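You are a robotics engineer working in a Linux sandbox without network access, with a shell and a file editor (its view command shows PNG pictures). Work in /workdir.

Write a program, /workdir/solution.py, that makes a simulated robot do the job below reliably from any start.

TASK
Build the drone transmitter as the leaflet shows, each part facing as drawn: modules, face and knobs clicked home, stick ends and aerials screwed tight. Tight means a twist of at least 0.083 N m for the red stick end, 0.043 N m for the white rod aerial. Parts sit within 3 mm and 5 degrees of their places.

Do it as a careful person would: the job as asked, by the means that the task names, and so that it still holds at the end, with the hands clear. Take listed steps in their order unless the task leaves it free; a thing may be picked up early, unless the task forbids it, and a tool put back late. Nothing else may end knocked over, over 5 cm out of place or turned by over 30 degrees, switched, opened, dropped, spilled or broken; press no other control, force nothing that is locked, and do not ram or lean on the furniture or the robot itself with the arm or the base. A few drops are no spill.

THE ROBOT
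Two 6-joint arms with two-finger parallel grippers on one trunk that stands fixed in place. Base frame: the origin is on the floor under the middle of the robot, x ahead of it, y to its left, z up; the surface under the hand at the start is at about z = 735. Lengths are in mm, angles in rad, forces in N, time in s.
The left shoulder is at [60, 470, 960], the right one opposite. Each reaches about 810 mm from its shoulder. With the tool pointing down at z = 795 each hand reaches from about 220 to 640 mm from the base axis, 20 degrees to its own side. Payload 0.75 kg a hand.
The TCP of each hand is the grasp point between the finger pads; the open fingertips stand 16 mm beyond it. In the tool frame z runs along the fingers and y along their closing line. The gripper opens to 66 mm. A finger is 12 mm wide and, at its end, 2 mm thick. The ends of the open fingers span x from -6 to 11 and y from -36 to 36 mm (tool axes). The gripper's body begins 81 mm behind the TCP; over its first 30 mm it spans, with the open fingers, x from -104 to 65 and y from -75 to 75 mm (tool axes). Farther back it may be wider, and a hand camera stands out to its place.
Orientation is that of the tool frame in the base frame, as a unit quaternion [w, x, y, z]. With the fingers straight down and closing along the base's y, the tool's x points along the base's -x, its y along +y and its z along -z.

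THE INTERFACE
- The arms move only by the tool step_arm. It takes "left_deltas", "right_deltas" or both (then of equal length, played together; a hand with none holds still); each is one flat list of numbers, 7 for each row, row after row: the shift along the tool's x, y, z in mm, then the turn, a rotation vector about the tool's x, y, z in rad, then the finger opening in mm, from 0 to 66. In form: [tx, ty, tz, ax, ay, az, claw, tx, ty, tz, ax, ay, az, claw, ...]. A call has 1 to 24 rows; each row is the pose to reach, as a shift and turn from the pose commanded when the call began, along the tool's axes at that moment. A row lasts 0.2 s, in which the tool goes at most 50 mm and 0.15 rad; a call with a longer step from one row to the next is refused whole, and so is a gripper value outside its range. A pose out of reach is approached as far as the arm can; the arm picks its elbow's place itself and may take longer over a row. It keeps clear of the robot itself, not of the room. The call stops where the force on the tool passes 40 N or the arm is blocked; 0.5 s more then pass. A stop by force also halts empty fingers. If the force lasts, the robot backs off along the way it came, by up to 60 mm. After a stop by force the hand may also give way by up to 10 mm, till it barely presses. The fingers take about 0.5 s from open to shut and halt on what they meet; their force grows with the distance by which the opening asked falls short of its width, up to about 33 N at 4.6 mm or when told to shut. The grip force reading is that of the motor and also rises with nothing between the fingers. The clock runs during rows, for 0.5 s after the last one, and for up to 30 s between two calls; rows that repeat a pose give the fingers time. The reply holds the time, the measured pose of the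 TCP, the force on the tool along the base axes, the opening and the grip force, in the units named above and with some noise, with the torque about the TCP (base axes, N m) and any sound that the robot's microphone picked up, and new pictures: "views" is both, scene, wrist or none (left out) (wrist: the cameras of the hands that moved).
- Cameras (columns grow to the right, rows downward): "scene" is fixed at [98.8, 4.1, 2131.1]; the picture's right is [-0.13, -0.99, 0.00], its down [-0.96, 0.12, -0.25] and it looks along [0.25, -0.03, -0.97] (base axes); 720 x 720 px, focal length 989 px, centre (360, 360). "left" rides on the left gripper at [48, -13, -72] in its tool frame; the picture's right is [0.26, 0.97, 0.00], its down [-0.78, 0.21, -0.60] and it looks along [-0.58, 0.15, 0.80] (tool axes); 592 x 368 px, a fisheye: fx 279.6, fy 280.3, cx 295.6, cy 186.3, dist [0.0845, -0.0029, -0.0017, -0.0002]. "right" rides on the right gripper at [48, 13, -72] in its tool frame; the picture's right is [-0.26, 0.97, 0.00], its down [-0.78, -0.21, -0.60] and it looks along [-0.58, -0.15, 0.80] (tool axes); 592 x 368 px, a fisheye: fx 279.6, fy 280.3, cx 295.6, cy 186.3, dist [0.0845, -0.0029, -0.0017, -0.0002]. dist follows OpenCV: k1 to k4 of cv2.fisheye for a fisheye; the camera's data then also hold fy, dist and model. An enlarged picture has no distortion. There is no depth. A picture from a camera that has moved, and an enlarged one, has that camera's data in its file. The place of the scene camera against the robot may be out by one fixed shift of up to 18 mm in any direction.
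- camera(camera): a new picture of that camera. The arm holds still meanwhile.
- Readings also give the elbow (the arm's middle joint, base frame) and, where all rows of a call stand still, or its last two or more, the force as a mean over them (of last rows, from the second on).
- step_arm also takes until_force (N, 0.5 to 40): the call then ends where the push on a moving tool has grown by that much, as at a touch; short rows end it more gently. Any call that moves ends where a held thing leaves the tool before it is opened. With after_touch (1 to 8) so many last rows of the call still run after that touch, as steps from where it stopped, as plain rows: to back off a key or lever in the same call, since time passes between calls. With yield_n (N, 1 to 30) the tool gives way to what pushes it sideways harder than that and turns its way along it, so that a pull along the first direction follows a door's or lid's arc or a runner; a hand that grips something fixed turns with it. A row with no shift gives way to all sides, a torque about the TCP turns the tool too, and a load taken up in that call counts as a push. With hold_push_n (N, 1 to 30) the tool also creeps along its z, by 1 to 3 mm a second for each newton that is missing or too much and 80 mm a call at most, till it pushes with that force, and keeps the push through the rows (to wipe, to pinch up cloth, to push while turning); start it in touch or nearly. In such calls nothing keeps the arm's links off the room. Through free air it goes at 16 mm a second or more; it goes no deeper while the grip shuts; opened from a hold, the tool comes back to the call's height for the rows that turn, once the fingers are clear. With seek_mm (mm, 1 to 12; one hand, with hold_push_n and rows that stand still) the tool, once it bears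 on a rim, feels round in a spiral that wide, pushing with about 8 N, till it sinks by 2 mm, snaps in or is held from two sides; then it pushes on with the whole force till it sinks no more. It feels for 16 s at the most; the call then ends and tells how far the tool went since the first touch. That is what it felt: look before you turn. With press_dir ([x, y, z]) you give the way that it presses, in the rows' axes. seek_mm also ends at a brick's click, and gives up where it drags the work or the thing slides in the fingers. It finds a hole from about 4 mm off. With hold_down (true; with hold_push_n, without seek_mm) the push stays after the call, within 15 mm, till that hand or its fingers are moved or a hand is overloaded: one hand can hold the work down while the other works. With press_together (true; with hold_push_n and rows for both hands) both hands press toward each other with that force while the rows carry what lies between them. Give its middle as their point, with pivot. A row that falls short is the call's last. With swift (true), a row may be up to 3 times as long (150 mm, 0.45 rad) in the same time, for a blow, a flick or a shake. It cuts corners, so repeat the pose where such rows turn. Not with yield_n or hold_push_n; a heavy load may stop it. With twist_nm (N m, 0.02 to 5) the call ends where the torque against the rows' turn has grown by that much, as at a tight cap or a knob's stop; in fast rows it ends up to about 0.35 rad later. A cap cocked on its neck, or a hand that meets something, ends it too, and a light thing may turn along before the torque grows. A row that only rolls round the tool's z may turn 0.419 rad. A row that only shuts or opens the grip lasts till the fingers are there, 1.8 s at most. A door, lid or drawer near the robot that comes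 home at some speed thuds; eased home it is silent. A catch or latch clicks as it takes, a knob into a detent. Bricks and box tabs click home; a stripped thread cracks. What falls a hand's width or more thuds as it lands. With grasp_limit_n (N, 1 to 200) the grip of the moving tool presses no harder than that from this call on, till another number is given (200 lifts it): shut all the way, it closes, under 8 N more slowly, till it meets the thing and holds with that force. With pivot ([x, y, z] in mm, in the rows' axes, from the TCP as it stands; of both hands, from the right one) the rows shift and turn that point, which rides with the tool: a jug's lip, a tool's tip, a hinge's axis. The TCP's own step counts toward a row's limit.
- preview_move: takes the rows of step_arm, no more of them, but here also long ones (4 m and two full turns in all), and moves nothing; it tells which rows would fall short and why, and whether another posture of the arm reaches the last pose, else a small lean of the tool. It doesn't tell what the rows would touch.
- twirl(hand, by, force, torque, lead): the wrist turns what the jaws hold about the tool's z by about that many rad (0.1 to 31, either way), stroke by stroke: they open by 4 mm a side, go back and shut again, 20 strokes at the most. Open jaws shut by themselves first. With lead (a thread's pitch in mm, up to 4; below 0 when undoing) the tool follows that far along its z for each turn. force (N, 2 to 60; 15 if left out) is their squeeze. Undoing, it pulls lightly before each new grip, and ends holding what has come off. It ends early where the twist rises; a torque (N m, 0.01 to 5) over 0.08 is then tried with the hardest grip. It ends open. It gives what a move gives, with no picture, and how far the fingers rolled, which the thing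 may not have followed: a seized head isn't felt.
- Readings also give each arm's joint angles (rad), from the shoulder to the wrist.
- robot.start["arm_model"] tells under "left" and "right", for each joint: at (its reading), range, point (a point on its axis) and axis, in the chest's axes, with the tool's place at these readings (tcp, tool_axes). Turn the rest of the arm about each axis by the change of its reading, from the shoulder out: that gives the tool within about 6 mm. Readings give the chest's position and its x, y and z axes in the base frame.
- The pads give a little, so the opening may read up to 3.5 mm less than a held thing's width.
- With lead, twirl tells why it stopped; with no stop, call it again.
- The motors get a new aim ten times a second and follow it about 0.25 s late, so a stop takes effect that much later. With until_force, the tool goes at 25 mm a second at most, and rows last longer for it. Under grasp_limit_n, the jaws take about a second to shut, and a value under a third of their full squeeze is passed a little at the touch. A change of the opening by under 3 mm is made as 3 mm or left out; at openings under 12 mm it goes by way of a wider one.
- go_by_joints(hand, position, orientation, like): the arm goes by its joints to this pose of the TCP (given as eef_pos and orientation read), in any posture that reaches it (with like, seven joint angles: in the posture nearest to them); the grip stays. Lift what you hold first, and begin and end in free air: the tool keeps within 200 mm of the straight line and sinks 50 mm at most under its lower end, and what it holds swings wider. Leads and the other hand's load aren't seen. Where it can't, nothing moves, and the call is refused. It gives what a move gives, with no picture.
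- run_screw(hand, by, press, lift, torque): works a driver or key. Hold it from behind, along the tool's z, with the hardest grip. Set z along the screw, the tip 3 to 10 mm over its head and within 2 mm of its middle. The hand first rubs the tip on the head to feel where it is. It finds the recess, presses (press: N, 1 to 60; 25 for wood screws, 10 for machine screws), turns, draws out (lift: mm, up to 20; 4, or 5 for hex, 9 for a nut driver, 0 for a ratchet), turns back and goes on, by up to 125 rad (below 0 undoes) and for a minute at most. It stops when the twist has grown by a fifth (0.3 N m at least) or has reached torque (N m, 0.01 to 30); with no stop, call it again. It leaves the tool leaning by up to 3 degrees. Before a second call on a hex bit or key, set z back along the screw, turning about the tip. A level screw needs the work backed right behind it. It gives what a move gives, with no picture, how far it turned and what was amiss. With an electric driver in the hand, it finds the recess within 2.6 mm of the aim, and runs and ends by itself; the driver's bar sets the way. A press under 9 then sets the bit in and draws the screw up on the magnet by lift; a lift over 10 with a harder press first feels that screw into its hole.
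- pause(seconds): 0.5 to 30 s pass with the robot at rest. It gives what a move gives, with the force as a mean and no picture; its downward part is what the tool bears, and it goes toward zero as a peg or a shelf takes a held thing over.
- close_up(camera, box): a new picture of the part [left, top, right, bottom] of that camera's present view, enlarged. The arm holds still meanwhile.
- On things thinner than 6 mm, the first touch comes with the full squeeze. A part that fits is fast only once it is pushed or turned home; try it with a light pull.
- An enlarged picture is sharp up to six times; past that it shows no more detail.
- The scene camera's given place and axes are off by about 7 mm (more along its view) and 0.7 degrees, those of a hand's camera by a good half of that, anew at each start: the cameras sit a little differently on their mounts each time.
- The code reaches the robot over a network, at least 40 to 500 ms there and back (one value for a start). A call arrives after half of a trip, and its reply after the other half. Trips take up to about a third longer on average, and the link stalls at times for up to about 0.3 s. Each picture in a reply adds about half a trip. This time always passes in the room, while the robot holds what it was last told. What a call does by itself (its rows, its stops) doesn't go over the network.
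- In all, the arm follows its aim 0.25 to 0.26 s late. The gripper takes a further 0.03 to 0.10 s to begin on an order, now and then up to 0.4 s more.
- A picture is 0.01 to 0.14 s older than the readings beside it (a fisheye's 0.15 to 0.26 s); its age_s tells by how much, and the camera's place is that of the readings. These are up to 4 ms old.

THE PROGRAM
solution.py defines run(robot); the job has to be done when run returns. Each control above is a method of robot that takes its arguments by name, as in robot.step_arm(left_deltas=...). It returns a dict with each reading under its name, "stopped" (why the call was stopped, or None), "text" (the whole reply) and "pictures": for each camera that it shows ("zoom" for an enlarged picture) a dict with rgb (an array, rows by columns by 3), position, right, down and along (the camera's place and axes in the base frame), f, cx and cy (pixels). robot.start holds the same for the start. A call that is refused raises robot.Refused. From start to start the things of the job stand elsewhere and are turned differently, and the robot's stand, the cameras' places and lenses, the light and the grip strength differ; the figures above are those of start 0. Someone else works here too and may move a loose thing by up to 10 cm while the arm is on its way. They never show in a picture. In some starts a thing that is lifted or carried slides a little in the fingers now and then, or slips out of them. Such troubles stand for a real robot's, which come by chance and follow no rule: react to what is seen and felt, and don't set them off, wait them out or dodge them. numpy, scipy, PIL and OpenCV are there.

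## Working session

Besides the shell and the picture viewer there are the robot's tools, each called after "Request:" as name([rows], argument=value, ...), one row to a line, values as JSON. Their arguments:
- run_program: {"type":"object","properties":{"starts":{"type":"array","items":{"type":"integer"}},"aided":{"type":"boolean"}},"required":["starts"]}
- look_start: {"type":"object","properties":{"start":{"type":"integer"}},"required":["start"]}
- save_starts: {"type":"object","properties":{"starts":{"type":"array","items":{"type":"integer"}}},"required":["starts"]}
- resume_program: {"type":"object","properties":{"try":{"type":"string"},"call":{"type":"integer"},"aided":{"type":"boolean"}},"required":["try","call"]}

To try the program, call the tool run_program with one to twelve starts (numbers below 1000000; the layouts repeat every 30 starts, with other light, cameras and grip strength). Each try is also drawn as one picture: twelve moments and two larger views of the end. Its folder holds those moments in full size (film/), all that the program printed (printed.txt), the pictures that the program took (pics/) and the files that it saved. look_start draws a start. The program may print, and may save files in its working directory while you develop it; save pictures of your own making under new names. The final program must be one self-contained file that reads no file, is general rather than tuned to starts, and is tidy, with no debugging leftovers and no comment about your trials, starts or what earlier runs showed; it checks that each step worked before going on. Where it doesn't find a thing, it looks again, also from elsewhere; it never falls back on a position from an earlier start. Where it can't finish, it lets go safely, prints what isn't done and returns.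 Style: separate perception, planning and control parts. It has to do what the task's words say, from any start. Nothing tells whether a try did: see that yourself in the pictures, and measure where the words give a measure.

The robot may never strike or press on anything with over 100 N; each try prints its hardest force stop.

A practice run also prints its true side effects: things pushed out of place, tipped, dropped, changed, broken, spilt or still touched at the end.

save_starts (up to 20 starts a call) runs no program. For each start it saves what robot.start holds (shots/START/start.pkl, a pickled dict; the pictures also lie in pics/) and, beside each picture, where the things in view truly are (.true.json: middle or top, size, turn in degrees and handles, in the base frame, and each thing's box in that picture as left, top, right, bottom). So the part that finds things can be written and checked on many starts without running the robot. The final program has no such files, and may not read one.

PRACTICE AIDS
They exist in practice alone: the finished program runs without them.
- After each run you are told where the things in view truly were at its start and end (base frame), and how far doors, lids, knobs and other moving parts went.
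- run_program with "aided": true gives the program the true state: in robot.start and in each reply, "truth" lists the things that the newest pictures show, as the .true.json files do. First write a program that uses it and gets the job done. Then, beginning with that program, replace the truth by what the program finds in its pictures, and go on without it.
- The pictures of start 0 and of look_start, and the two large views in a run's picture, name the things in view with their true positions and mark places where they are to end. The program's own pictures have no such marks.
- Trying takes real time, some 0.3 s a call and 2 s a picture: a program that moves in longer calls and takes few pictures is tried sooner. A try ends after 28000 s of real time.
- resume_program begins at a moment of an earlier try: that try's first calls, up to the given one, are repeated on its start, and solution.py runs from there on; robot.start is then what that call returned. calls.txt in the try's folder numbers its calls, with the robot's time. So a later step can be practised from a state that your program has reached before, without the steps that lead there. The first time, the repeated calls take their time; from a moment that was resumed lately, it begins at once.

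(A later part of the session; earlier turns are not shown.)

```bash
cd /workdir && cat src/62_grasps.py
```

```text
# =============================================================================
# Planning: how to take a part, and where to put it
# =============================================================================

RELEASE_ROOM = 7.0  # how much wider than a part the fingers open to let go of it
LEVEL = 0.13  # the most slope of the fingers' closing line at a thing that rests on the table
RIGHTING_COST = 9.0  # of leaving a part a quarter turn off upright, which takes one more move


@dataclass
class Holds:
    """Ways to grip one thing: the tool in the thing's frame, widths, openings on the way there, and costs."""
    tools: np.ndarray
    widths: np.ndarray
    openings: np.ndarray
    costs: np.ndarray

    def __getitem__(self, index):
        return Holds(self.tools[index], self.widths[index], self.openings[index], self.costs[index])


@dataclass
class Move:
    """An arm is to take a thing with a hold and leave it at a pose."""
    cost: float
    arm: object
    thing: Thing
    hold: Holds
    goal: np.ndarray


def exact_holds(kind):
    """Which of a kind's holds are good enough for fitting it."""
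    tools, _, costs = kind.holds
    return (lean_of(tools) < (1 if kind.twist else 46) * DEG) & (costs < ROUGH)


def ways_to_take(arm, thing, things, allowed=True, skews=(0.0,), rooms=(15, 8)):
    """The holds with which an arm can take a thing where it lies, the best first.

    A skew turns the hand off the gripped faces; a room is how much wider than them the fingers open.
    """
    tools, widths, costs = thing.kind.holds
    placed = thing.T @ tools
    keep = allowed & (np.abs(placed[:, 2, 1]) < (0.6 if thing.askew else LEVEL)) & (lean_of(placed) < MOST_LEAN)
    index, skew, room = (x.ravel() for x in np.meshgrid(np.flatnonzero(keep), skews, rooms))
    placed, widths = placed[index], widths[index]
    pinches = placed[:, :3, :3] @ PINCH + placed[:, :3, 3]
    placed[:, :3, :3] = about(2, skew) @ placed[:, :3, :3]
    placed[:, :3, 3] = pinches - placed[:, :3, :3] @ PINCH
    spans = (widths + 12 * np.abs(np.sin(skew))) / np.cos(skew)
    openings = np.minimum(spans + room, FULL_GAP)
    costs = costs[index] + 1.5 * (room < 10) + 3 * (room < 6) + (lean_of(placed) / (35 * DEG)) ** 2 + 12 * np.abs(skew)
    costs[spans > FULL_GAP - 6] = np.inf

    costs += np.maximum(strain(arm, placed), strain(arm, backed(placed, 70)))
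    if np.isfinite(costs).any():
        points = hand_at(placed, openings)
        flat = pose(thing.middle, rot(thing.slope)) @ pose(-thing.middle)
        own = Terrain([Thing(thing.kind, flat @ thing.T)], apply(flat, points[:, HAND_SIDES != 0]))
        floor = TABLE_Z if thing.on_table else thing.bottom + 3
        lifts = np.maximum((own.under(0) + 1 - own.above).max(1), floor + 1.5 - points[..., 2].min(1))
        costs[lifts > 3.5] = np.inf
        placed[:, 2, 3] += np.maximum(lifts, 0)
        costs += crowding(hand_at(placed, openings), things, thing)
    return Holds(inverse(thing.T) @ placed, widths, openings, costs)[np.argsort(costs)[:np.isfinite(costs).sum()]]


def leaving_costs(arm, tools, widths, things):
    """The cost of letting go of a part at poses (n, 4, 4) of the tool."""
    costs = strain(arm, tools)
    rounded = np.c_[np.round(tools[:, :3].reshape(-1, 12), 1), widths] + 0.0
    reached = np.flatnonzero(np.isfinite(costs))
    _, first, same = np.unique(rounded[reached], axis=0, return_index=True, return_inverse=True)
    points = hand_at(tools[reached[first]], np.minimum(widths[reached[first]] + RELEASE_ROOM, FULL_GAP))
    costs[reached] += crowding(points, things)[same.ravel()]
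    return costs


def seating_costs(arm, thing, tools, widths, seat, scene):
    """For each of some holds and each turn that suits the seat, the cost of setting a thing in and letting go."""
    turns = thing.kind.turns
    placed = (scene.base.T @ seat @ turns)[None] @ tools[:, None]
    costs = leaving_costs(arm, placed.reshape(-1, 4, 4), np.repeat(widths, len(turns)), scene.besides(thing))
    return costs.reshape(placed.shape[:2]) + (lean_of(tools)[:, None] / (14 * DEG)) ** 2


def plan_fitting(arm, thing, seat, scene):
    """The best move that takes a thing straight to a seat of the base, or None. Its goal is in the base's frame."""
    holds = ways_to_take(arm, thing, scene.things, exact_holds(thing.kind))
    if not thing.upright or len(holds.costs) == 0:
        return None
    costs = seating_costs(arm, thing, holds.tools, holds.widths, seat, scene) + holds.costs[:, None]
    hold, turn = np.unravel_index(costs.argmin(), costs.shape)
    return Move(costs.min(), arm, thing, holds[hold], seat @ thing.kind.turns[turn]) if np.isfinite(costs.min()) else None


def any_ways_to_take(arm, thing, things):
    holds = ways_to_take(arm, thing, things)
    if len(holds.costs) and holds.costs[0] < 4:
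        return holds
    return ways_to_take(arm, thing, things, skews=np.arange(-30, 31, 15) * DEG, rooms=(15, 8, 5))


def free_spots(scene, thing, things, shoulder):
    """Places with room for a thing, and what they cost the arm at a shoulder that has to take it from there."""
    spots, room = scene.cells[::4, ::4].reshape(-1, 2), scene.room(things)[::4, ::4].ravel() - thing.kind.radius
    distance = norm(spots - shoulder[:2])
    costs = np.minimum((np.maximum(distance - 520, 0) / 35) ** 2, 6 + distance / 200)
    costs += (np.maximum(330 - distance, 0) / 50) ** 2 + (22 / np.maximum(room, 1)) ** 2
    costs += norm(spots - thing.middle[:2]) / 400
    return spots[room > 12], costs[room > 12]


def clear_of_table(resting, tools, widths, least=0):
    """Which holds of a resting thing have level fingers and a hand that stays so high above the table."""
    tools = resting @ tools
    clear = (np.abs(tools[:, 2, 1]) < LEVEL) & (lean_of(tools) < MOST_LEAN)
    clear[clear] = hand_at(tools[clear], widths[clear])[..., 2].min(1) > TABLE_Z + least
    return clear


def best_holds_at(arm, goals, tools, openings, costs, things):
    """For each goal of a thing, which hold suits an arm best there, and its cost."""
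    placed = goals[:, None] @ tools
    costs = costs + np.maximum(strain(arm, placed), strain(arm, backed(placed, 70)))
    rows, best = np.arange(len(goals)), costs.argmin(1)
    return best, costs[rows, best] + crowding(hand_at(placed[rows, best], openings[best]), things)


def onward_costs(arm, thing, resting, goals, seat, scene, things):
    """What it will cost the fitting arm to stand a thing up, or else to fit it, if it is left at each of these goals."""
    kind = thing.kind
    tools, widths, costs = kind.holds
    usable = clear_of_table(resting, tools, widths, -2)
    if resting[2, 2] < 0.5:
        nearer = [rest for rest, _ in kind.rests if 0.5 < rest[2, 2] - resting[2, 2] < 1.5]
        usable &= np.any([clear_of_table(kind.resting(EZ, rest), tools, widths) for rest in nearer], 0)
        least, costs = RIGHTING_COST * (1 - resting[2, 2]), 0.0
    elif seat is not None:
        usable &= exact_holds(kind)
        least, costs = 0.0, costs[usable] + seating_costs(arm, thing, tools[usable], widths[usable], seat, scene).min(1)
    else:
        return 0.0
    if not usable.any():
        return 3 * RIGHTING_COST
    return least + np.minimum(best_holds_at(arm, goals, tools[usable], widths[usable] + 15, costs, things)[1], RIGHTING_COST - 1)


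def plan_ferry(arms, fitter, thing, scene, keep_free=(), seat=None, ignored=()):
    """The best move that brings a thing nearer to standing upright within easy reach of the fitting arm."""
    kind, moves = thing.kind, []
    others = scene.besides(thing, *ignored)
    spots, spot_costs = free_spots(scene, thing, others + list(keep_free), fitter.chain.shoulder)
    for arm in arms:
        holds = any_ways_to_take(arm, thing, scene.things)
        beyond = np.maximum(norm(spots - arm.chain.shoulder[:2]) - 600, 0)
        chosen = np.argsort(spot_costs + (beyond / 60) ** 2)
        chosen = np.r_[chosen[:16], chosen[16:160:9]]
        for rest, _ in kind.rests:
            resting = kind.resting(np.zeros(3), rest)
            usable = holds[np.flatnonzero(clear_of_table(resting, holds.tools, holds.widths))[:24]]
            if len(usable.costs) == 0 or len(chosen) == 0:
                continue
            goals = np.array([flat_pose(*spot, 0, k * np.pi / 6) @ resting for spot in spots[chosen] for k in range(12)])
            turning = 1 - ((goals[:, None] @ usable.tools)[..., :3, 0] * (thing.T @ usable.tools)[:, :3, 0]).sum(-1)
            best, costs = best_holds_at(arm, goals, usable.tools, usable.openings, usable.costs + 0.3 * turning, others)
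            costs += np.repeat(spot_costs[chosen], 12) + onward_costs(fitter, thing, resting, goals, seat, scene, others)
            costs[alike(goals, thing.T)] = np.inf
            moves.append(Move(costs.min(), arm, thing, usable[best[costs.argmin()]], goals[costs.argmin()]))
    return min((move for move in moves if np.isfinite(move.cost)), key=lambda move: move.cost, default=None)


def loose_parts(scene, thing, point):
    """The parts that are not fitted yet, other than a thing; those nearest to a point first."""
    loose = [other for other in scene.besides(thing) if other.kind in LEAFLET_ORDER]
    return sorted(loose, key=lambda other: norm(other.middle - point) - other.kind.radius)


def plan_step_nearer(arms, fitter, thing, scene, keep_free=(), seat=None):
    """A ferrying of a thing or, if it cannot be taken, of a loose neighbour that is in the way; None if there is neither."""
    def can_be_taken(things):
        return any(len(any_ways_to_take(arm, thing, things).costs) for arm in arms)

    if can_be_taken(scene.things):
        return plan_ferry(arms, fitter, thing, scene, keep_free, seat)
    loose = loose_parts(scene, thing, thing.middle)
    for count, other in enumerate(loose[:5], 1):
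        if can_be_taken(scene.besides(*loose[:count])):
            return plan_ferry(arms, fitter, other, scene, [*keep_free, other, Thing(BASE, pose(thing.middle))])
    return None


def plan_handover(arms, fitter, thing, seat, scene):
    """The next move toward having a thing where it can be fitted from; if there is no room for that, it makes some."""
    move = plan_step_nearer(arms, fitter, thing, scene, seat=seat)
    if move and (move.thing is not thing or move.cost < RIGHTING_COST):
        return move
    ideal = plan_ferry(arms, fitter, thing, scene, seat=seat, ignored=loose_parts(scene, thing, thing.middle))
    if ideal and (move is None or ideal.cost + 6 < move.cost):
        place = Thing(thing.kind, ideal.goal)
        for other in loose_parts(scene, thing, place.middle):
            if norm(other.middle - place.middle) < thing.kind.radius + other.kind.radius + 25:
                return plan_step_nearer(arms, fitter, other, scene, [Thing(BASE, place.T)]) or move
    return move


def plan_put_down(arm, scene):
    """A pose on the table for the arm's load, near to where it was taken from."""
    kind, others = arm.load.kind, scene.besides(arm.load)
    up = max((rest[2] for rest, _ in kind.rests), key=lambda up: up @ arm.taken_from[2, :3])
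    rotation = arm.taken_from[:3, :3] @ rot(turn_between(up, arm.taken_from[2, :3]))
    resting, before = kind.resting(np.zeros(3), rotation), Thing(kind, arm.taken_from)
    spots = free_spots(scene, before, others, arm.chain.shoulder)[0]
    spots = np.r_[spots, before.middle[None, :2]] if len(spots) == 0 or before.on_table else spots
    spots = spots[np.argsort(norm(spots - before.middle[:2]))[:120:3]]
    turns = np.arange(-5, 7) * np.pi / 6
    goals = np.array([flat_pose(*spot, 0, turn) @ resting for spot in spots for turn in turns])
    tools = goals @ inverse(arm.grasp)
    costs = leaving_costs(arm, tools, np.full(len(goals), arm.held_gap), others) + strain(arm, backed(tools, 70))
    return goals[np.argmin(costs + np.add.outer(np.arange(len(spots)) / 5, np.abs(turns)).ravel())]


BASE_CORNERS = np.array([(-85, -70, 0), (85, -70, 0), (85, 70, 0), (51, 91, 0), (-51, 91, 0), (-85, 70, 0)])
SEAT_POINTS = np.array([seat[:3, 3] for kind in LEAFLET_ORDER for seat in kind.seats])


def slide(start, goals, fraction):
    """Poses on the way along the table from a start to goals (..., 4, 4)."""
    turns = wrap(np.arctan2(goals[..., 1, 0], goals[..., 0, 0]) - yaw_of(start))
    between = goals.copy()
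    between[..., :3, :3] = about(2, yaw_of(start) + fraction * turns)
    between[..., :3, 3] = start[:3, 3] + fraction * (goals[..., :3, 3] - start[:3, 3])
    return between


def gaps_to_base(sites, thing):
    """The distance of a thing from the base's outline at each of many sites."""
    kind = thing.kind
    points = apply(thing.T, kind.hull[::1 + len(kind.hull) // 24])[:, :2] if kind.radius > 35 else thing.middle[None, :2]
    local = (points - sites[:, None, :2, 3]) @ sites[:, :2, :2]
    body, lugs = (norm(np.maximum(np.abs(local - middle) - half, 0)).min(1)
                  for middle, half in (((0, 0), (63, 48)), ((0, 40), (29, 29))))
    return np.minimum(body, lugs) - 22 - (0 if kind.radius > 35 else kind.radius)


def site_costs(sites, scene, shoulder):
    """How badly the base stands at each site for the fitting arm."""
    seats, corners = (points @ sites[:, :3, :3].transpose(0, 2, 1) + sites[:, None, :3, 3]
                      for points in (SEAT_POINTS, BASE_CORNERS))
    distances = norm(seats[..., :2] - shoulder[:2])
    costs = np.maximum(distances.max(1) - 525, 0) / 7 + np.maximum(distances.max(1) - 570, 0) / 2
    costs += np.maximum(290 - distances.min(1), 0) / 10 + np.maximum(sites[:, 1, 3] + 170, 0) / 40
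    return costs + 50 * (on_map(scene.room([]), corners) < 10).any(1)


def plan_slide(arms, fitter, scene, fixed):
    """A slide of the base to a better site or None, and the things other than the fixed ones that have to make way."""
    base = scene.base
    others = scene.besides(base)
    sites = np.array([base.T] + [flat_pose(x, y, TABLE_Z, yaw_of(base.T) + k * 15 * DEG)
                                 for x in range(300, 560, 15) for y in range(-360, 30, 15) for k in range(-4, 5)])
    costs = site_costs(sites, scene, fitter.chain.shoulder)
    way = [slide(base.T, sites, fraction) for fraction in np.linspace(0.1, 1, 8)]
    blocks = []
    for thing in others:
        gaps = np.array([gaps_to_base(step, thing) for step in way])
        present = gaps_to_base(sites[:1], thing)[0]
        blocks.append((gaps.min(0) < min(10, present - 2)) | (gaps[-1] < min(16, present - 2)))
        costs[blocks[-1]] += np.inf if thing in fixed else 1.2 + thing.kind.radius / 40
        costs += np.maximum(45 - gaps[-1], 0) / 12 * (thing.kind is AERIAL)
    costs[1:] += 2 + norm(sites[1:, :3, 3] - base.T[:3, 3]) / 150 + 0.7 * norm(sites[1:, :3, 0] - base.T[:3, 0])
    best, made_way = Move(costs[0], None, base, None, base.T), []
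    for arm in arms:
        holds = ways_to_take(arm, base, [base])[:40]
        hopeful = np.flatnonzero(costs < best.cost)
        at_goal = 0.4 * (holds.costs + strain(arm, sites[hopeful, None] @ holds.tools)).min(1, initial=np.inf)
        order = np.argsort(costs[hopeful] + at_goal)[:60]
        for k, least in zip(hopeful[order], (costs[hopeful] + at_goal)[order]):
            if least >= best.cost:
                break
            blockers = [thing for thing, block in zip(others, blocks) if block[k]]
            tools = np.array([base.T] + [step[k] for step in way[1::2]])[:, None] @ holds.tools
            points = np.concatenate([hand_at(step, holds.openings) for step in tools], 1)
            totals = costs[k] + 0.4 * (holds.costs + strain(arm, tools).max(0))
            totals += crowding(points, scene.besides(base, *blockers))
            if totals.min() < best.cost:
                best, made_way = Move(totals.min(), arm, base, holds[totals.argmin()], sites[k]), blockers
    return best if best.arm else None, made_way


def plan_site(arms, fitter, scene):
    """The next move toward a better site for the base: its slide, or a clearing of its way. None if it stands well."""
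    fixed = scene.rack()
    while True:
        move, blockers = plan_slide(arms, fitter, scene, fixed)
        if not blockers:
            return move
        log('site', move.arm.side, move.goal[:2, 3], 'cost %.1f' % move.cost, [thing.kind.name for thing in blockers])  # DEV
        largest = max(blockers, key=lambda thing: thing.kind.radius)
        track = [Thing(BASE, slide(scene.base.T, move.goal, fraction)) for fraction in np.linspace(0, 1, 6)]
        move = plan_step_nearer(arms, fitter, largest, scene, track)
        if move:
            return move
        fixed.append(largest)


def clearance(thing, tool, opening):
    """How far above its gripping pose the tool has to stay for the fingertips to clear a thing, with some to spare."""
    tips = Terrain([thing], hand_at(tool[None], [opening])[0, HAND_POINTS[:, 2] > FINGERTIP - 1])
    return max((tips.under(12) - tips.above).max(), 0) + 6


def squared(grasp, hold):
    """A thing's pose in the tool's frame once the shutting fingers have centred it and turned it to their faces."""
    closing = grasp[:3, :3] @ hold[:3, 1]
    R = rot(turn_between(closing, EY)) @ grasp[:3, :3]
    spot = apply(hold, PINCH)
    return pose(apply(grasp, spot) * (1, 0, 1) - R @ spot, R)


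def in_fingers(tool, grasp, kind, slack):
    """The estimate for a held thing, which may have slid along the pads and turned between them."""
    T = tool @ grasp
    estimate = within(T, [slack, 0.3, slack], [0.012, 0.02 * slack, 0.012], tool)
    lever = carried(apply(tool, PINCH), T[:3, 3])
    spin = np.eye(6)
    spin[3:, 3:] -= np.outer(T[:3, 2], T[:3, 2]) * (not kind.period)
    return Estimate(T, spin @ lever @ estimate.cov @ lever.T @ spin + 1e-9 * np.eye(6))


def laid_flat(T, like):
    """A pose at the place and yaw of one and at the height and tilt of another."""
    turn = rotvec(T @ inverse(like))[2]
    return pose((*T[:2, 3], like[2, 3]), rot(EZ * turn) @ like[:3, :3])
```

```bash
cd /workdir && cat src/70_arm.py src/80_job.py
```

```text
# =============================================================================
# Control: one arm with its gripper and camera
# =============================================================================

ROW_SHIFT, ROW_TURN, MOST_ROWS = 45.0, 0.135, 24
REST_ROWS = 2  # the arm trails its aim, and a picture is older than its readings
# A joint's aim less its reading: in the middle of its friction, and how much more it takes to slide it.
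# The second rows are for each unit of the hand's lever about the shoulder.
DROOP = 1e-3 * np.array([[0.5, -2.4, -4.4, 0, 0, 0], [0, -14.5, -1, 0, 0, 0]])
FRICTION = 1e-3 * np.array([[3, 12.2, 6.5, 3.5, 3.5, 2.5], [0, 5.6, 0, 0, 0, 0]])
GIVE = 1e-3 / np.array([110, 200, 250, 30, 55, 20])  # rad of lead for each N mm of torque
POSE_WEIGHTS = np.array([1, 1, 1, 45, 45, 45])  # mm that count as much as a mm or a rad of error
WIDE_BOX = [86, 0, 506, 368]


class Arm:
    """Moves the tool to true poses in spite of soft joints that stick."""

    def __init__(self, robot, side):
        start = robot.start
        self.robot, self.side = robot, side
        self.chain = Chain(start["arm_model"][side], np.array(start["chest position"]))
        self.lens = start["pictures"][side]
        self.calibration = Calibration(self.chain, self.joints_read(start))
        self.clicked = False  # whether something has been heard to snap home
        self.read(start)
        self.mount = self.stated_mount = inverse(self.chain.forward(self.q)) @ View(self.lens).read
        self.load, self.grasp = None, None  # the thing in the fingers, and its pose in the tool's frame
        self.bias = np.zeros(6)  # what the joints have lately needed beyond their usual lead
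        self.aim = self.aim_for(self.q)  # the joints as commanded
        self.opening = FULL_GAP
        self.failures = []  # poses of the tool at which something went wrong
        self.mat_colour = View(self.lens).mat_colour

    @property
    def q(self):
        return self.calibration.q

    @property
    def tool(self):
        return self.calibration.tool(self.q)

    @property
    def foot(self):
        """The middle of the load's underside, in the tool's frame."""
        return self.grasp[:3, 3]

    def joints_read(self, reply):
        w, x, y, z = reply[self.side + "_orientation"]
        return self.chain.refine(np.array(reply[self.side + "_joint angles"])[MOVING_JOINTS] * self.chain.signs,
                                 pose(reply[self.side + "_eef_pos"], Rotation.from_quat([x, y, z, w]).as_matrix()))

    def read(self, reply):
        self.reply = reply
        self.gap = reply[self.side + "_finger_gap"]
        self.force = np.array(reply[self.side + "_contact_force"])
        self.calibration.track(self.joints_read(reply))
        return self.listen(reply)

    def listen(self, reply):
        self.clicked |= any(line.startswith("heard") and ("snap" in line or "click" in line)
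                            for line in reply["text"].splitlines())
        return reply

    def aim_for(self, q, step=0.0):
        """The aim at which the joints end a step at q; those with no step are left in the middle of their friction."""
        lever = (1, self.chain.load(q)[1])
        return q + lever @ DROOP + np.sign(step) * (np.abs(step) > 0.0012) * (lever @ FRICTION) + self.bias

    def fix_aim(self):
        """Commands the present aim as an absolute pose, so that it is known exactly again. For free air only."""
        T, like = self.chain.forward(self.aim), np.zeros(7)
        like[MOVING_JOINTS] = self.aim * self.chain.signs
        with suppress(self.robot.Refused):
            orientation = np.roll(Rotation.from_matrix(T[:3, :3]).as_quat(), 1).tolist()
            self.read(self.robot.go_by_joints(
                hand=self.side, position=T[:3, 3].tolist(), orientation=orientation, like=like.tolist()))

    def send(self, poses, **options):
        """One call with rows through these poses, which are given as the readings give them; False if it fell short."""
        back = inverse(self.chain.forward(self.aim))
        rows = [[*(back @ T)[:3, 3], *rotvec(back @ T), self.opening] for T in poses]
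        reply = self.read(self.robot.step_arm(**{self.side + "_deltas": np.ravel(rows).tolist()}, **options))
        done = not reply["stopped"] and not any("out of reach" in name for name in reply)
        self.aim = self.chain.joints(poses[-1]) if done else self.aim_for(self.q)
        return done

    def follow(self, aims, pace=1.0, **options):
        """Runs through joint aims in rows that are short enough; False if it was stopped."""
        poses, last = [], self.aim
        for aim in aims:
            step = difference(self.chain.forward(aim), self.chain.forward(last))
            turn = max(norm(step[3:]), np.abs(aim - last).max())
            count = int(1.1 * max(norm(step[:3]) / ROW_SHIFT, turn / ROW_TURN) / pace) + 1
            poses += [self.chain.forward(last + (aim - last) * k / count) for k in range(1, count + 1)]
            last = aim
        poses += poses[-1:] * REST_ROWS
        return all(self.send(poses[first:first + MOST_ROWS], **options) for first in range(0, len(poses), MOST_ROWS))

    def step_joints(self, step):
        """Moves the joints by a small step, and learns from how far they get."""
        before = self.q
        done = self.follow([self.aim_for(before + step, step)])
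        moved = self.q - before
        needed = np.where(np.abs(moved) > 0.002, self.aim - self.aim_for(self.q, moved), 0.004 * np.sign(step))
        self.bias = np.clip(self.bias + 0.35 * needed, -0.008, 0.008)
        return done

    def glide(self, poses, pace=1.0):
        """Moves through true poses of the tool; each joint's aim leads it by its friction."""
        goals = [self.q] + [self.calibration.joints(T) for T in poses]
        self.bias = self.bias / 2
        return self.follow([self.aim_for(goal, goal - last) for last, goal in zip(goals, goals[1:])], pace)

    def miss(self, T, point):
        """The nudge that a point of the tool lacks to its place under the pose T."""
        return difference(T @ pose(point), self.tool @ pose(point))

    def jacobian_at(self, point):
        return carried(self.tool[:3, 3], apply(self.tool, point)) @ self.calibration.jacobian()

    def settle(self, T, point=(0, 0, FINGERTIP), across=0.6, upright=1.5, turn=0.9 * DEG, yaw=0.9 * DEG):
        """Small steps until a point of the tool is in place; the light wrist takes the last of them."""
        weights = POSE_WEIGHTS * (1, 1, 0.3, 1, 1, 1)
        for slack in 1 + np.maximum(np.arange(14) - 5, 0) / 6:
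            miss = self.miss(T, point)
            if (np.r_[norm(miss[:2]), np.abs(miss[2:])] < slack * np.array([across, upright, turn, turn, yaw])).all():
                break
            J = self.jacobian_at(point)
            step = np.linalg.solve(J.T * weights ** 2 @ J + np.diag([1e3] * 3 + [1] * 3), J.T * weights ** 2 @ miss)
            heavy = J[:, :3] * step[:3]
            sideways = np.abs(step[0]) * norm(J[:2, 0]) > 0.5 * slack * turn * self.chain.hand
            in_plane = abs(miss[2]) > 0.8 * slack * upright or abs(step[1:3].sum() + step[4]) + abs(
                norm(heavy[:2, 1:].sum(1)) / self.chain.hand) > 0.7 * slack * turn
            step[:3] *= np.array([sideways, in_plane, in_plane]) & (np.abs(step[:3]) > 0.0012)
            light = J[:, 3:] * weights[:, None]
            step[3:] = np.linalg.solve(light.T @ light + np.eye(3), light.T @ (weights * (miss - J[:, :3] @ step[:3])))
            step[3:] *= np.abs(step[3:]) > np.array([0.55 * across / self.chain.hand] * 2 + [0.5 * yaw])
            before = self.q  # DEV
            if not self.step_joints(step):
                break
            log('    settle', miss, 'step', 1000 * step[None], 'got', 1000 * (self.q - before)[None], level=3)  # DEV

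    def press(self, goal, point, most, guided=0.0, enough=lambda: False):
        """Lowers a point of the tool toward its place, pushing with up to so many N where it is held up.

        Waist and elbow rest, and the push is shared out among the joints so that it acts straight down.
        Less than guided mm above its place, it lets the work steer it. Returns how far above its place it stays.
        """
        force, stalls, waits, height = 0.0, 0, 0, -self.miss(goal, point)[2]
        for _ in range(30):
            wanted = self.miss(goal, point) * (height > guided)
            waits = waits + 1 if norm(wanted[:2]) > 0.8 and force < 5 and waits < 2 else 0
            wanted[2], joints = (0, [3, 4, 5]) if waits else (-2, [1, 3, 4, 5])
            J, step = self.jacobian_at(point), np.zeros(6)
            step[joints] = np.linalg.lstsq(J[:, joints] * POSE_WEIGHTS[:, None], wanted * POSE_WEIGHTS, rcond=None)[0]
            start = self.aim_for(self.q, step) - force * GIVE * J[2]
            stopped = not self.follow([start, start + step])
            sunk, height = height + self.miss(goal, point)[2], -self.miss(goal, point)[2]
            log('  press f %.0f' % force, 'height %.1f' % height, 'miss', self.miss(goal, point), 'F', self.force, 'gap', self.gap, 'wait', waits, level=1)  # DEV
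            if not waits:
                stalls = stalls + 1 if force >= most and sunk < 0.3 else 0
                force = np.clip(force + (2 - sunk) * (0.9 if force < 3 else 2.5), -1, most)
            if stopped or enough() or height < -4 or stalls > (height > 1):
                break
        return height

    def wiggle(self):
        """Circles and twists the tool a little while it keeps up its push."""
        angles = np.linspace(0, 4 * np.pi, 17)
        ways = np.c_[np.zeros((17, 3)), np.sin(angles), np.cos(angles), np.sin(1.5 * angles)]
        self.follow(self.aim + 0.022 * np.sin(angles / 4)[:, None] * ways)

    def roll(self, spin, push=0.0):
        """Rolls the tool till its last joint reads spin, pushing with so many N; a load's foot keeps its place."""
        start = self.aim_for(self.q) - push * GIVE * self.calibration.jacobian()[2]
        aims = np.linspace(start, np.r_[start[:5], spin], int(abs(spin - start[5]) / (0.3 if push else 0.4)) + 2)
        if self.load is None:
            return self.send([self.chain.forward(aim) for aim in aims])
        feet = np.array([apply(self.chain.forward(aim), self.foot)[:2] for aim in aims])
        aims[:, 3:5] += np.linalg.solve(self.jacobian_at(self.foot)[:2, 3:5], (feet[0] - feet).T).T
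        return self.follow(aims)

    @property
    def twist(self):
        """The torque that holds against a roll of the tool."""
        return -np.array(self.reply[self.side + "_torque"]) @ self.tool[:3, 2]

    def relax(self, **options):
        self.follow([self.aim_for(self.q)], **options)

    def grip(self, opening, **options):
        self.opening = float(np.clip(opening, 0, FULL_GAP))
        self.relax(**options)

    def box_around(self, points, margin):
        """The box in the camera's own wide-angle picture that holds these points."""
        local = apply(inverse(self.tool @ self.mount), points)
        angle = np.arctan2(norm(local[:, :2]), local[:, 2])
        radius = angle * np.polyval([*self.lens["dist"][::-1], 1], angle ** 2) * self.lens["f"]
        pixels = unit(local[:, :2]) * radius[:, None] + (self.lens["cx"], self.lens["cy"])
        size = np.array(self.lens["rgb"].shape[1::-1])
        low, high = np.clip(pixels.min(0) - margin, 0, size), np.clip(pixels.max(0) + margin, 0, size)
        middle, half = np.clip((low + high) / 2, 30, size - 30), max((high - low).max() / 2, 32)
        return np.r_[np.maximum(middle - half, 0), np.minimum(middle + half, size)].astype(int).tolist()

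    def look(self, points=None, margin=12):
        """A wide view, which also improves the calibration, or an enlarged one of some points."""
        box = WIDE_BOX if points is None else self.box_around(points, margin)
        view = View(self.listen(self.robot.close_up(camera=self.side, box=box))["pictures"]["zoom"], self.mat_colour)
        self.calibration.track(self.chain.refine(self.q, view.read @ inverse(self.stated_mount)))
        view.hand = fingers_mesh(self.gap).moved(inverse(self.mount))
        view.T, cov = self.calibration.camera(self.mount)
        view.located = False
        if points is None:
            found = locate_on_grid(view, cov)
            if found:
                self.calibration.learn(self.mount, *found)
                view.T, view.located, self.mat_colour = self.tool @ self.mount, True, view.mat_colour
        if self.load:
            self.load.T = self.tool @ self.grasp
        return view

    def find_mount(self):
        """Sets the camera's true place on the gripper by the outline of the fingers; True if it is sure."""
        view = View(self.robot.close_up(camera=self.side, box=WIDE_BOX)["pictures"]["zoom"])
        view.T = self.stated_mount
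        fingers, best = fingers_mesh(self.gap), Estimate(np.eye(4), None)
        for shift in (0, -5, 5, 0):
            start = pose(best.T[:3, 3] + EZ * shift)
            found = fit(view, fingers, within(start, 3.5, 0.005), least_contrast=0.6)
            best = max(best, found, key=lambda estimate: estimate.support)
        self.mount = inverse(best.T) @ self.stated_mount
        return best.support > 0.7


# =============================================================================
# The job
# =============================================================================

STATIONS = [(460, 120), (370, 0), (320, 160), (320, 380), (460, 380), (600, 380), (600, 120)]
STEPS = [(kind, seat) for kind in LEAFLET_ORDER for seat in kind.seats]
MOST_MOVES, MOST_SETBACKS = 30, 8  # for each step
EASY_FIT = 4.5  # a part that costs more to fit from where it lies is first brought nearer


class Stuck(Exception):
    """The job cannot go on."""


class Job:
    """Finds the parts, brings the base within the right arm's easy reach, and fits them in the leaflet's order."""

    def __init__(self, robot):
        self.scene = Scene()
        self.fitter, self.helper = self.workers = [Worker(robot, side, self.scene) for side in ("right", "left")]
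        self.ferried = set()
        self.site = None  # where the base was found to stand well
        self.done = 0  # how many of the steps are finished

    def use(self, worker):
        """Gets the other arm out of the way."""
        for other in self.workers:
            if other is not worker:
                other.park()
        return worker

    def scan_at(self, worker, point, distance, facing=None, **options):
        """Looks at a place on the table; False if the arm cannot get a view of it."""
        goal = viewpoint(worker, np.array([*point[:2], TABLE_Z]), distance, facing)
        if goal is not None:
            self.use(worker).travel(goal)
            worker.scan(**options)
        return goal is not None

    def rummage_at(self, worker, point, facing=None):
        """Looks for the lacking parts around a place where they need not lie flat on the table."""
        if self.scan_at(worker, point, 300, facing, any_rest=True, least_support=GOOD_SUPPORT):
            for kind in self.scene.lacking():
                if kind in LEAFLET_ORDER and self.scene.all_of(self.scene.assembly):
                    worker.rummage(kind, np.array([*point[:2], TABLE_Z]))

    def nearest_to(self, point):
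        return self.fitter if point[1] < 0 else self.helper

    def survey(self):
        """Finds the cameras' true places on the hands, and looks over the whole table."""
        for worker in self.workers:
            worker.park()
        for worker in self.workers:
            side = np.sign(worker.chain.shoulder[1])
            if worker is self.helper:
                worker.calibration.share_stand(self.fitter.calibration)
            self.use(worker).travel(viewpoint(worker, np.array([460, side * 120, TABLE_Z]), 350, 0.0))
            sure = worker.find_mount()
            log('mount', sure, difference(worker.mount, worker.stated_mount))  # DEV
            for x, y in STATIONS:
                self.scan_at(worker, (x, side * y), 350, 0.0)
        log('lacking', [kind.name for kind in self.scene.lacking()])  # DEV

    def search(self):
        """Looks for the things that are not known: where something was glimpsed, then all over, from changing places."""
        scene = self.scene
        for attempt in range(3):
            if attempt and AERIAL in scene.lacking():
                scene.things = scene.besides(*scene.rack())
            looks = [(self.nearest_to(point), point, 400) for point in scene.leads()]
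            for worker in sorted(self.workers, key=lambda worker: worker.parked):
                side = np.sign(worker.chain.shoulder[1])
                here = [] if worker.parked else [worker.tool[:3, 3]]
                stations = [np.array([x + 45 * attempt, side * (y + 60 * attempt - 60)]) for x, y in STATIONS]
                stations.sort(key=lambda point: norm(point - worker.tool[:2, 3]))
                looks += [(worker, point, 330 - 30 * attempt) for point in here + stations]
            for worker, point, distance in looks:
                if not scene.lacking():
                    return
                self.scan_at(worker, point, distance, any_rest=True)
            for point in [thing.middle for thing in scene.things if thing.kind.radius > 60] + scene.leads():
                if scene.lacking():
                    self.rummage_at(self.nearest_to(point), point, (0.0, 1.3, -1.3)[attempt])
        if scene.lacking():
            raise Stuck(f"the {scene.lacking()[0].name} cannot be found")

    def carry_out(self, move):
        """Takes a thing to another place on the table."""
        worker = self.use(move.arm)
        worker.take(move.thing, move.hold)
        if move.thing is self.scene.base:
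            worker.drag(move.goal)
        else:
            worker.lift()
            worker.leave(move.goal)
            self.ferried.add(move.thing)

    def place_base(self):
        """One move toward having the base at a good site; True once it is."""
        base = self.scene.base
        if self.site is None or norm(base.middle - self.site) > 25:
            move = plan_site(self.workers, self.fitter, self.scene)
            if move:
                self.carry_out(move)
                return False
            self.site = base.middle
        return True

    def fit_part(self, kind, seat):
        """One move toward having a part in a seat; True once it is."""
        scene, fitter = self.scene, self.fitter
        things = sorted(scene.all_of(kind), key=lambda thing: (
            not scene.astray(thing), not thing.upright, norm(thing.middle - fitter.chain.shoulder)))
        for thing in things:
            move = plan_fitting(fitter, thing, seat, scene)
            if move and (move.cost < EASY_FIT or thing in self.ferried):
                self.use(fitter).take(thing, move.hold)
                fitter.lift()
                fitter.insert(move.goal)
                fitter.secure(thing, move.goal)
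                return True
            if scene.astray(thing):
                break
        move = plan_handover(self.workers, fitter, things[0], seat, scene)
        if move is None:
            scene.forget(things[0])
            raise Setback(f"the {kind.name} cannot be taken")
        self.carry_out(move)
        return False

    def recover(self):
        """After a setback: puts down what a hand still holds, and looks at the place again."""
        for worker in self.workers:
            if not worker.parked:
                spot = apply(worker.tool, PINCH)
                worker.put_down()
                self.rummage_at(worker, spot)

    def persist(self, step, *arguments):
        """Repeats a step until it is done, with everything found and the base at a good site."""
        setbacks, shaken = 0, False
        for _ in range(MOST_MOVES):
            try:
                if shaken:
                    self.recover()
                shaken = False
                self.search()
                checkpoint(self)  # DEV
                if self.place_base() and step(*arguments):
                    return
            except Setback as setback:
                log('SETBACK', setback)  # DEV
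                setbacks, shaken = setbacks + 1, True
                if setbacks == MOST_SETBACKS:
                    raise
        raise Stuck("one step takes too many moves")

    def build(self):
        self.survey()
        for kind, seat in STEPS[self.done:]:
            self.persist(self.fit_part, kind, seat)
            if kind.thread:
                self.persist(self.fitter.tighten, kind, seat)
            self.done += 1

    def stand_clear(self):
        """Puts down what a hand holds and takes both hands away from the work."""
        for worker in sorted(self.workers, key=lambda worker: worker.parked):
            with suppress(Setback, worker.robot.Refused):
                worker.put_down()
            with suppress(Setback, worker.robot.Refused):
                worker.park()


def run(robot):
    job = Job(robot)
    try:
        job.build()
        print("The transmitter is built.")
    except (Stuck, Setback, robot.Refused) as reason:
        print(f"Stopped: {reason}. Not done:", ", ".join(kind.name for kind, _ in STEPS[job.done:]))
    job.stand_clear()
```

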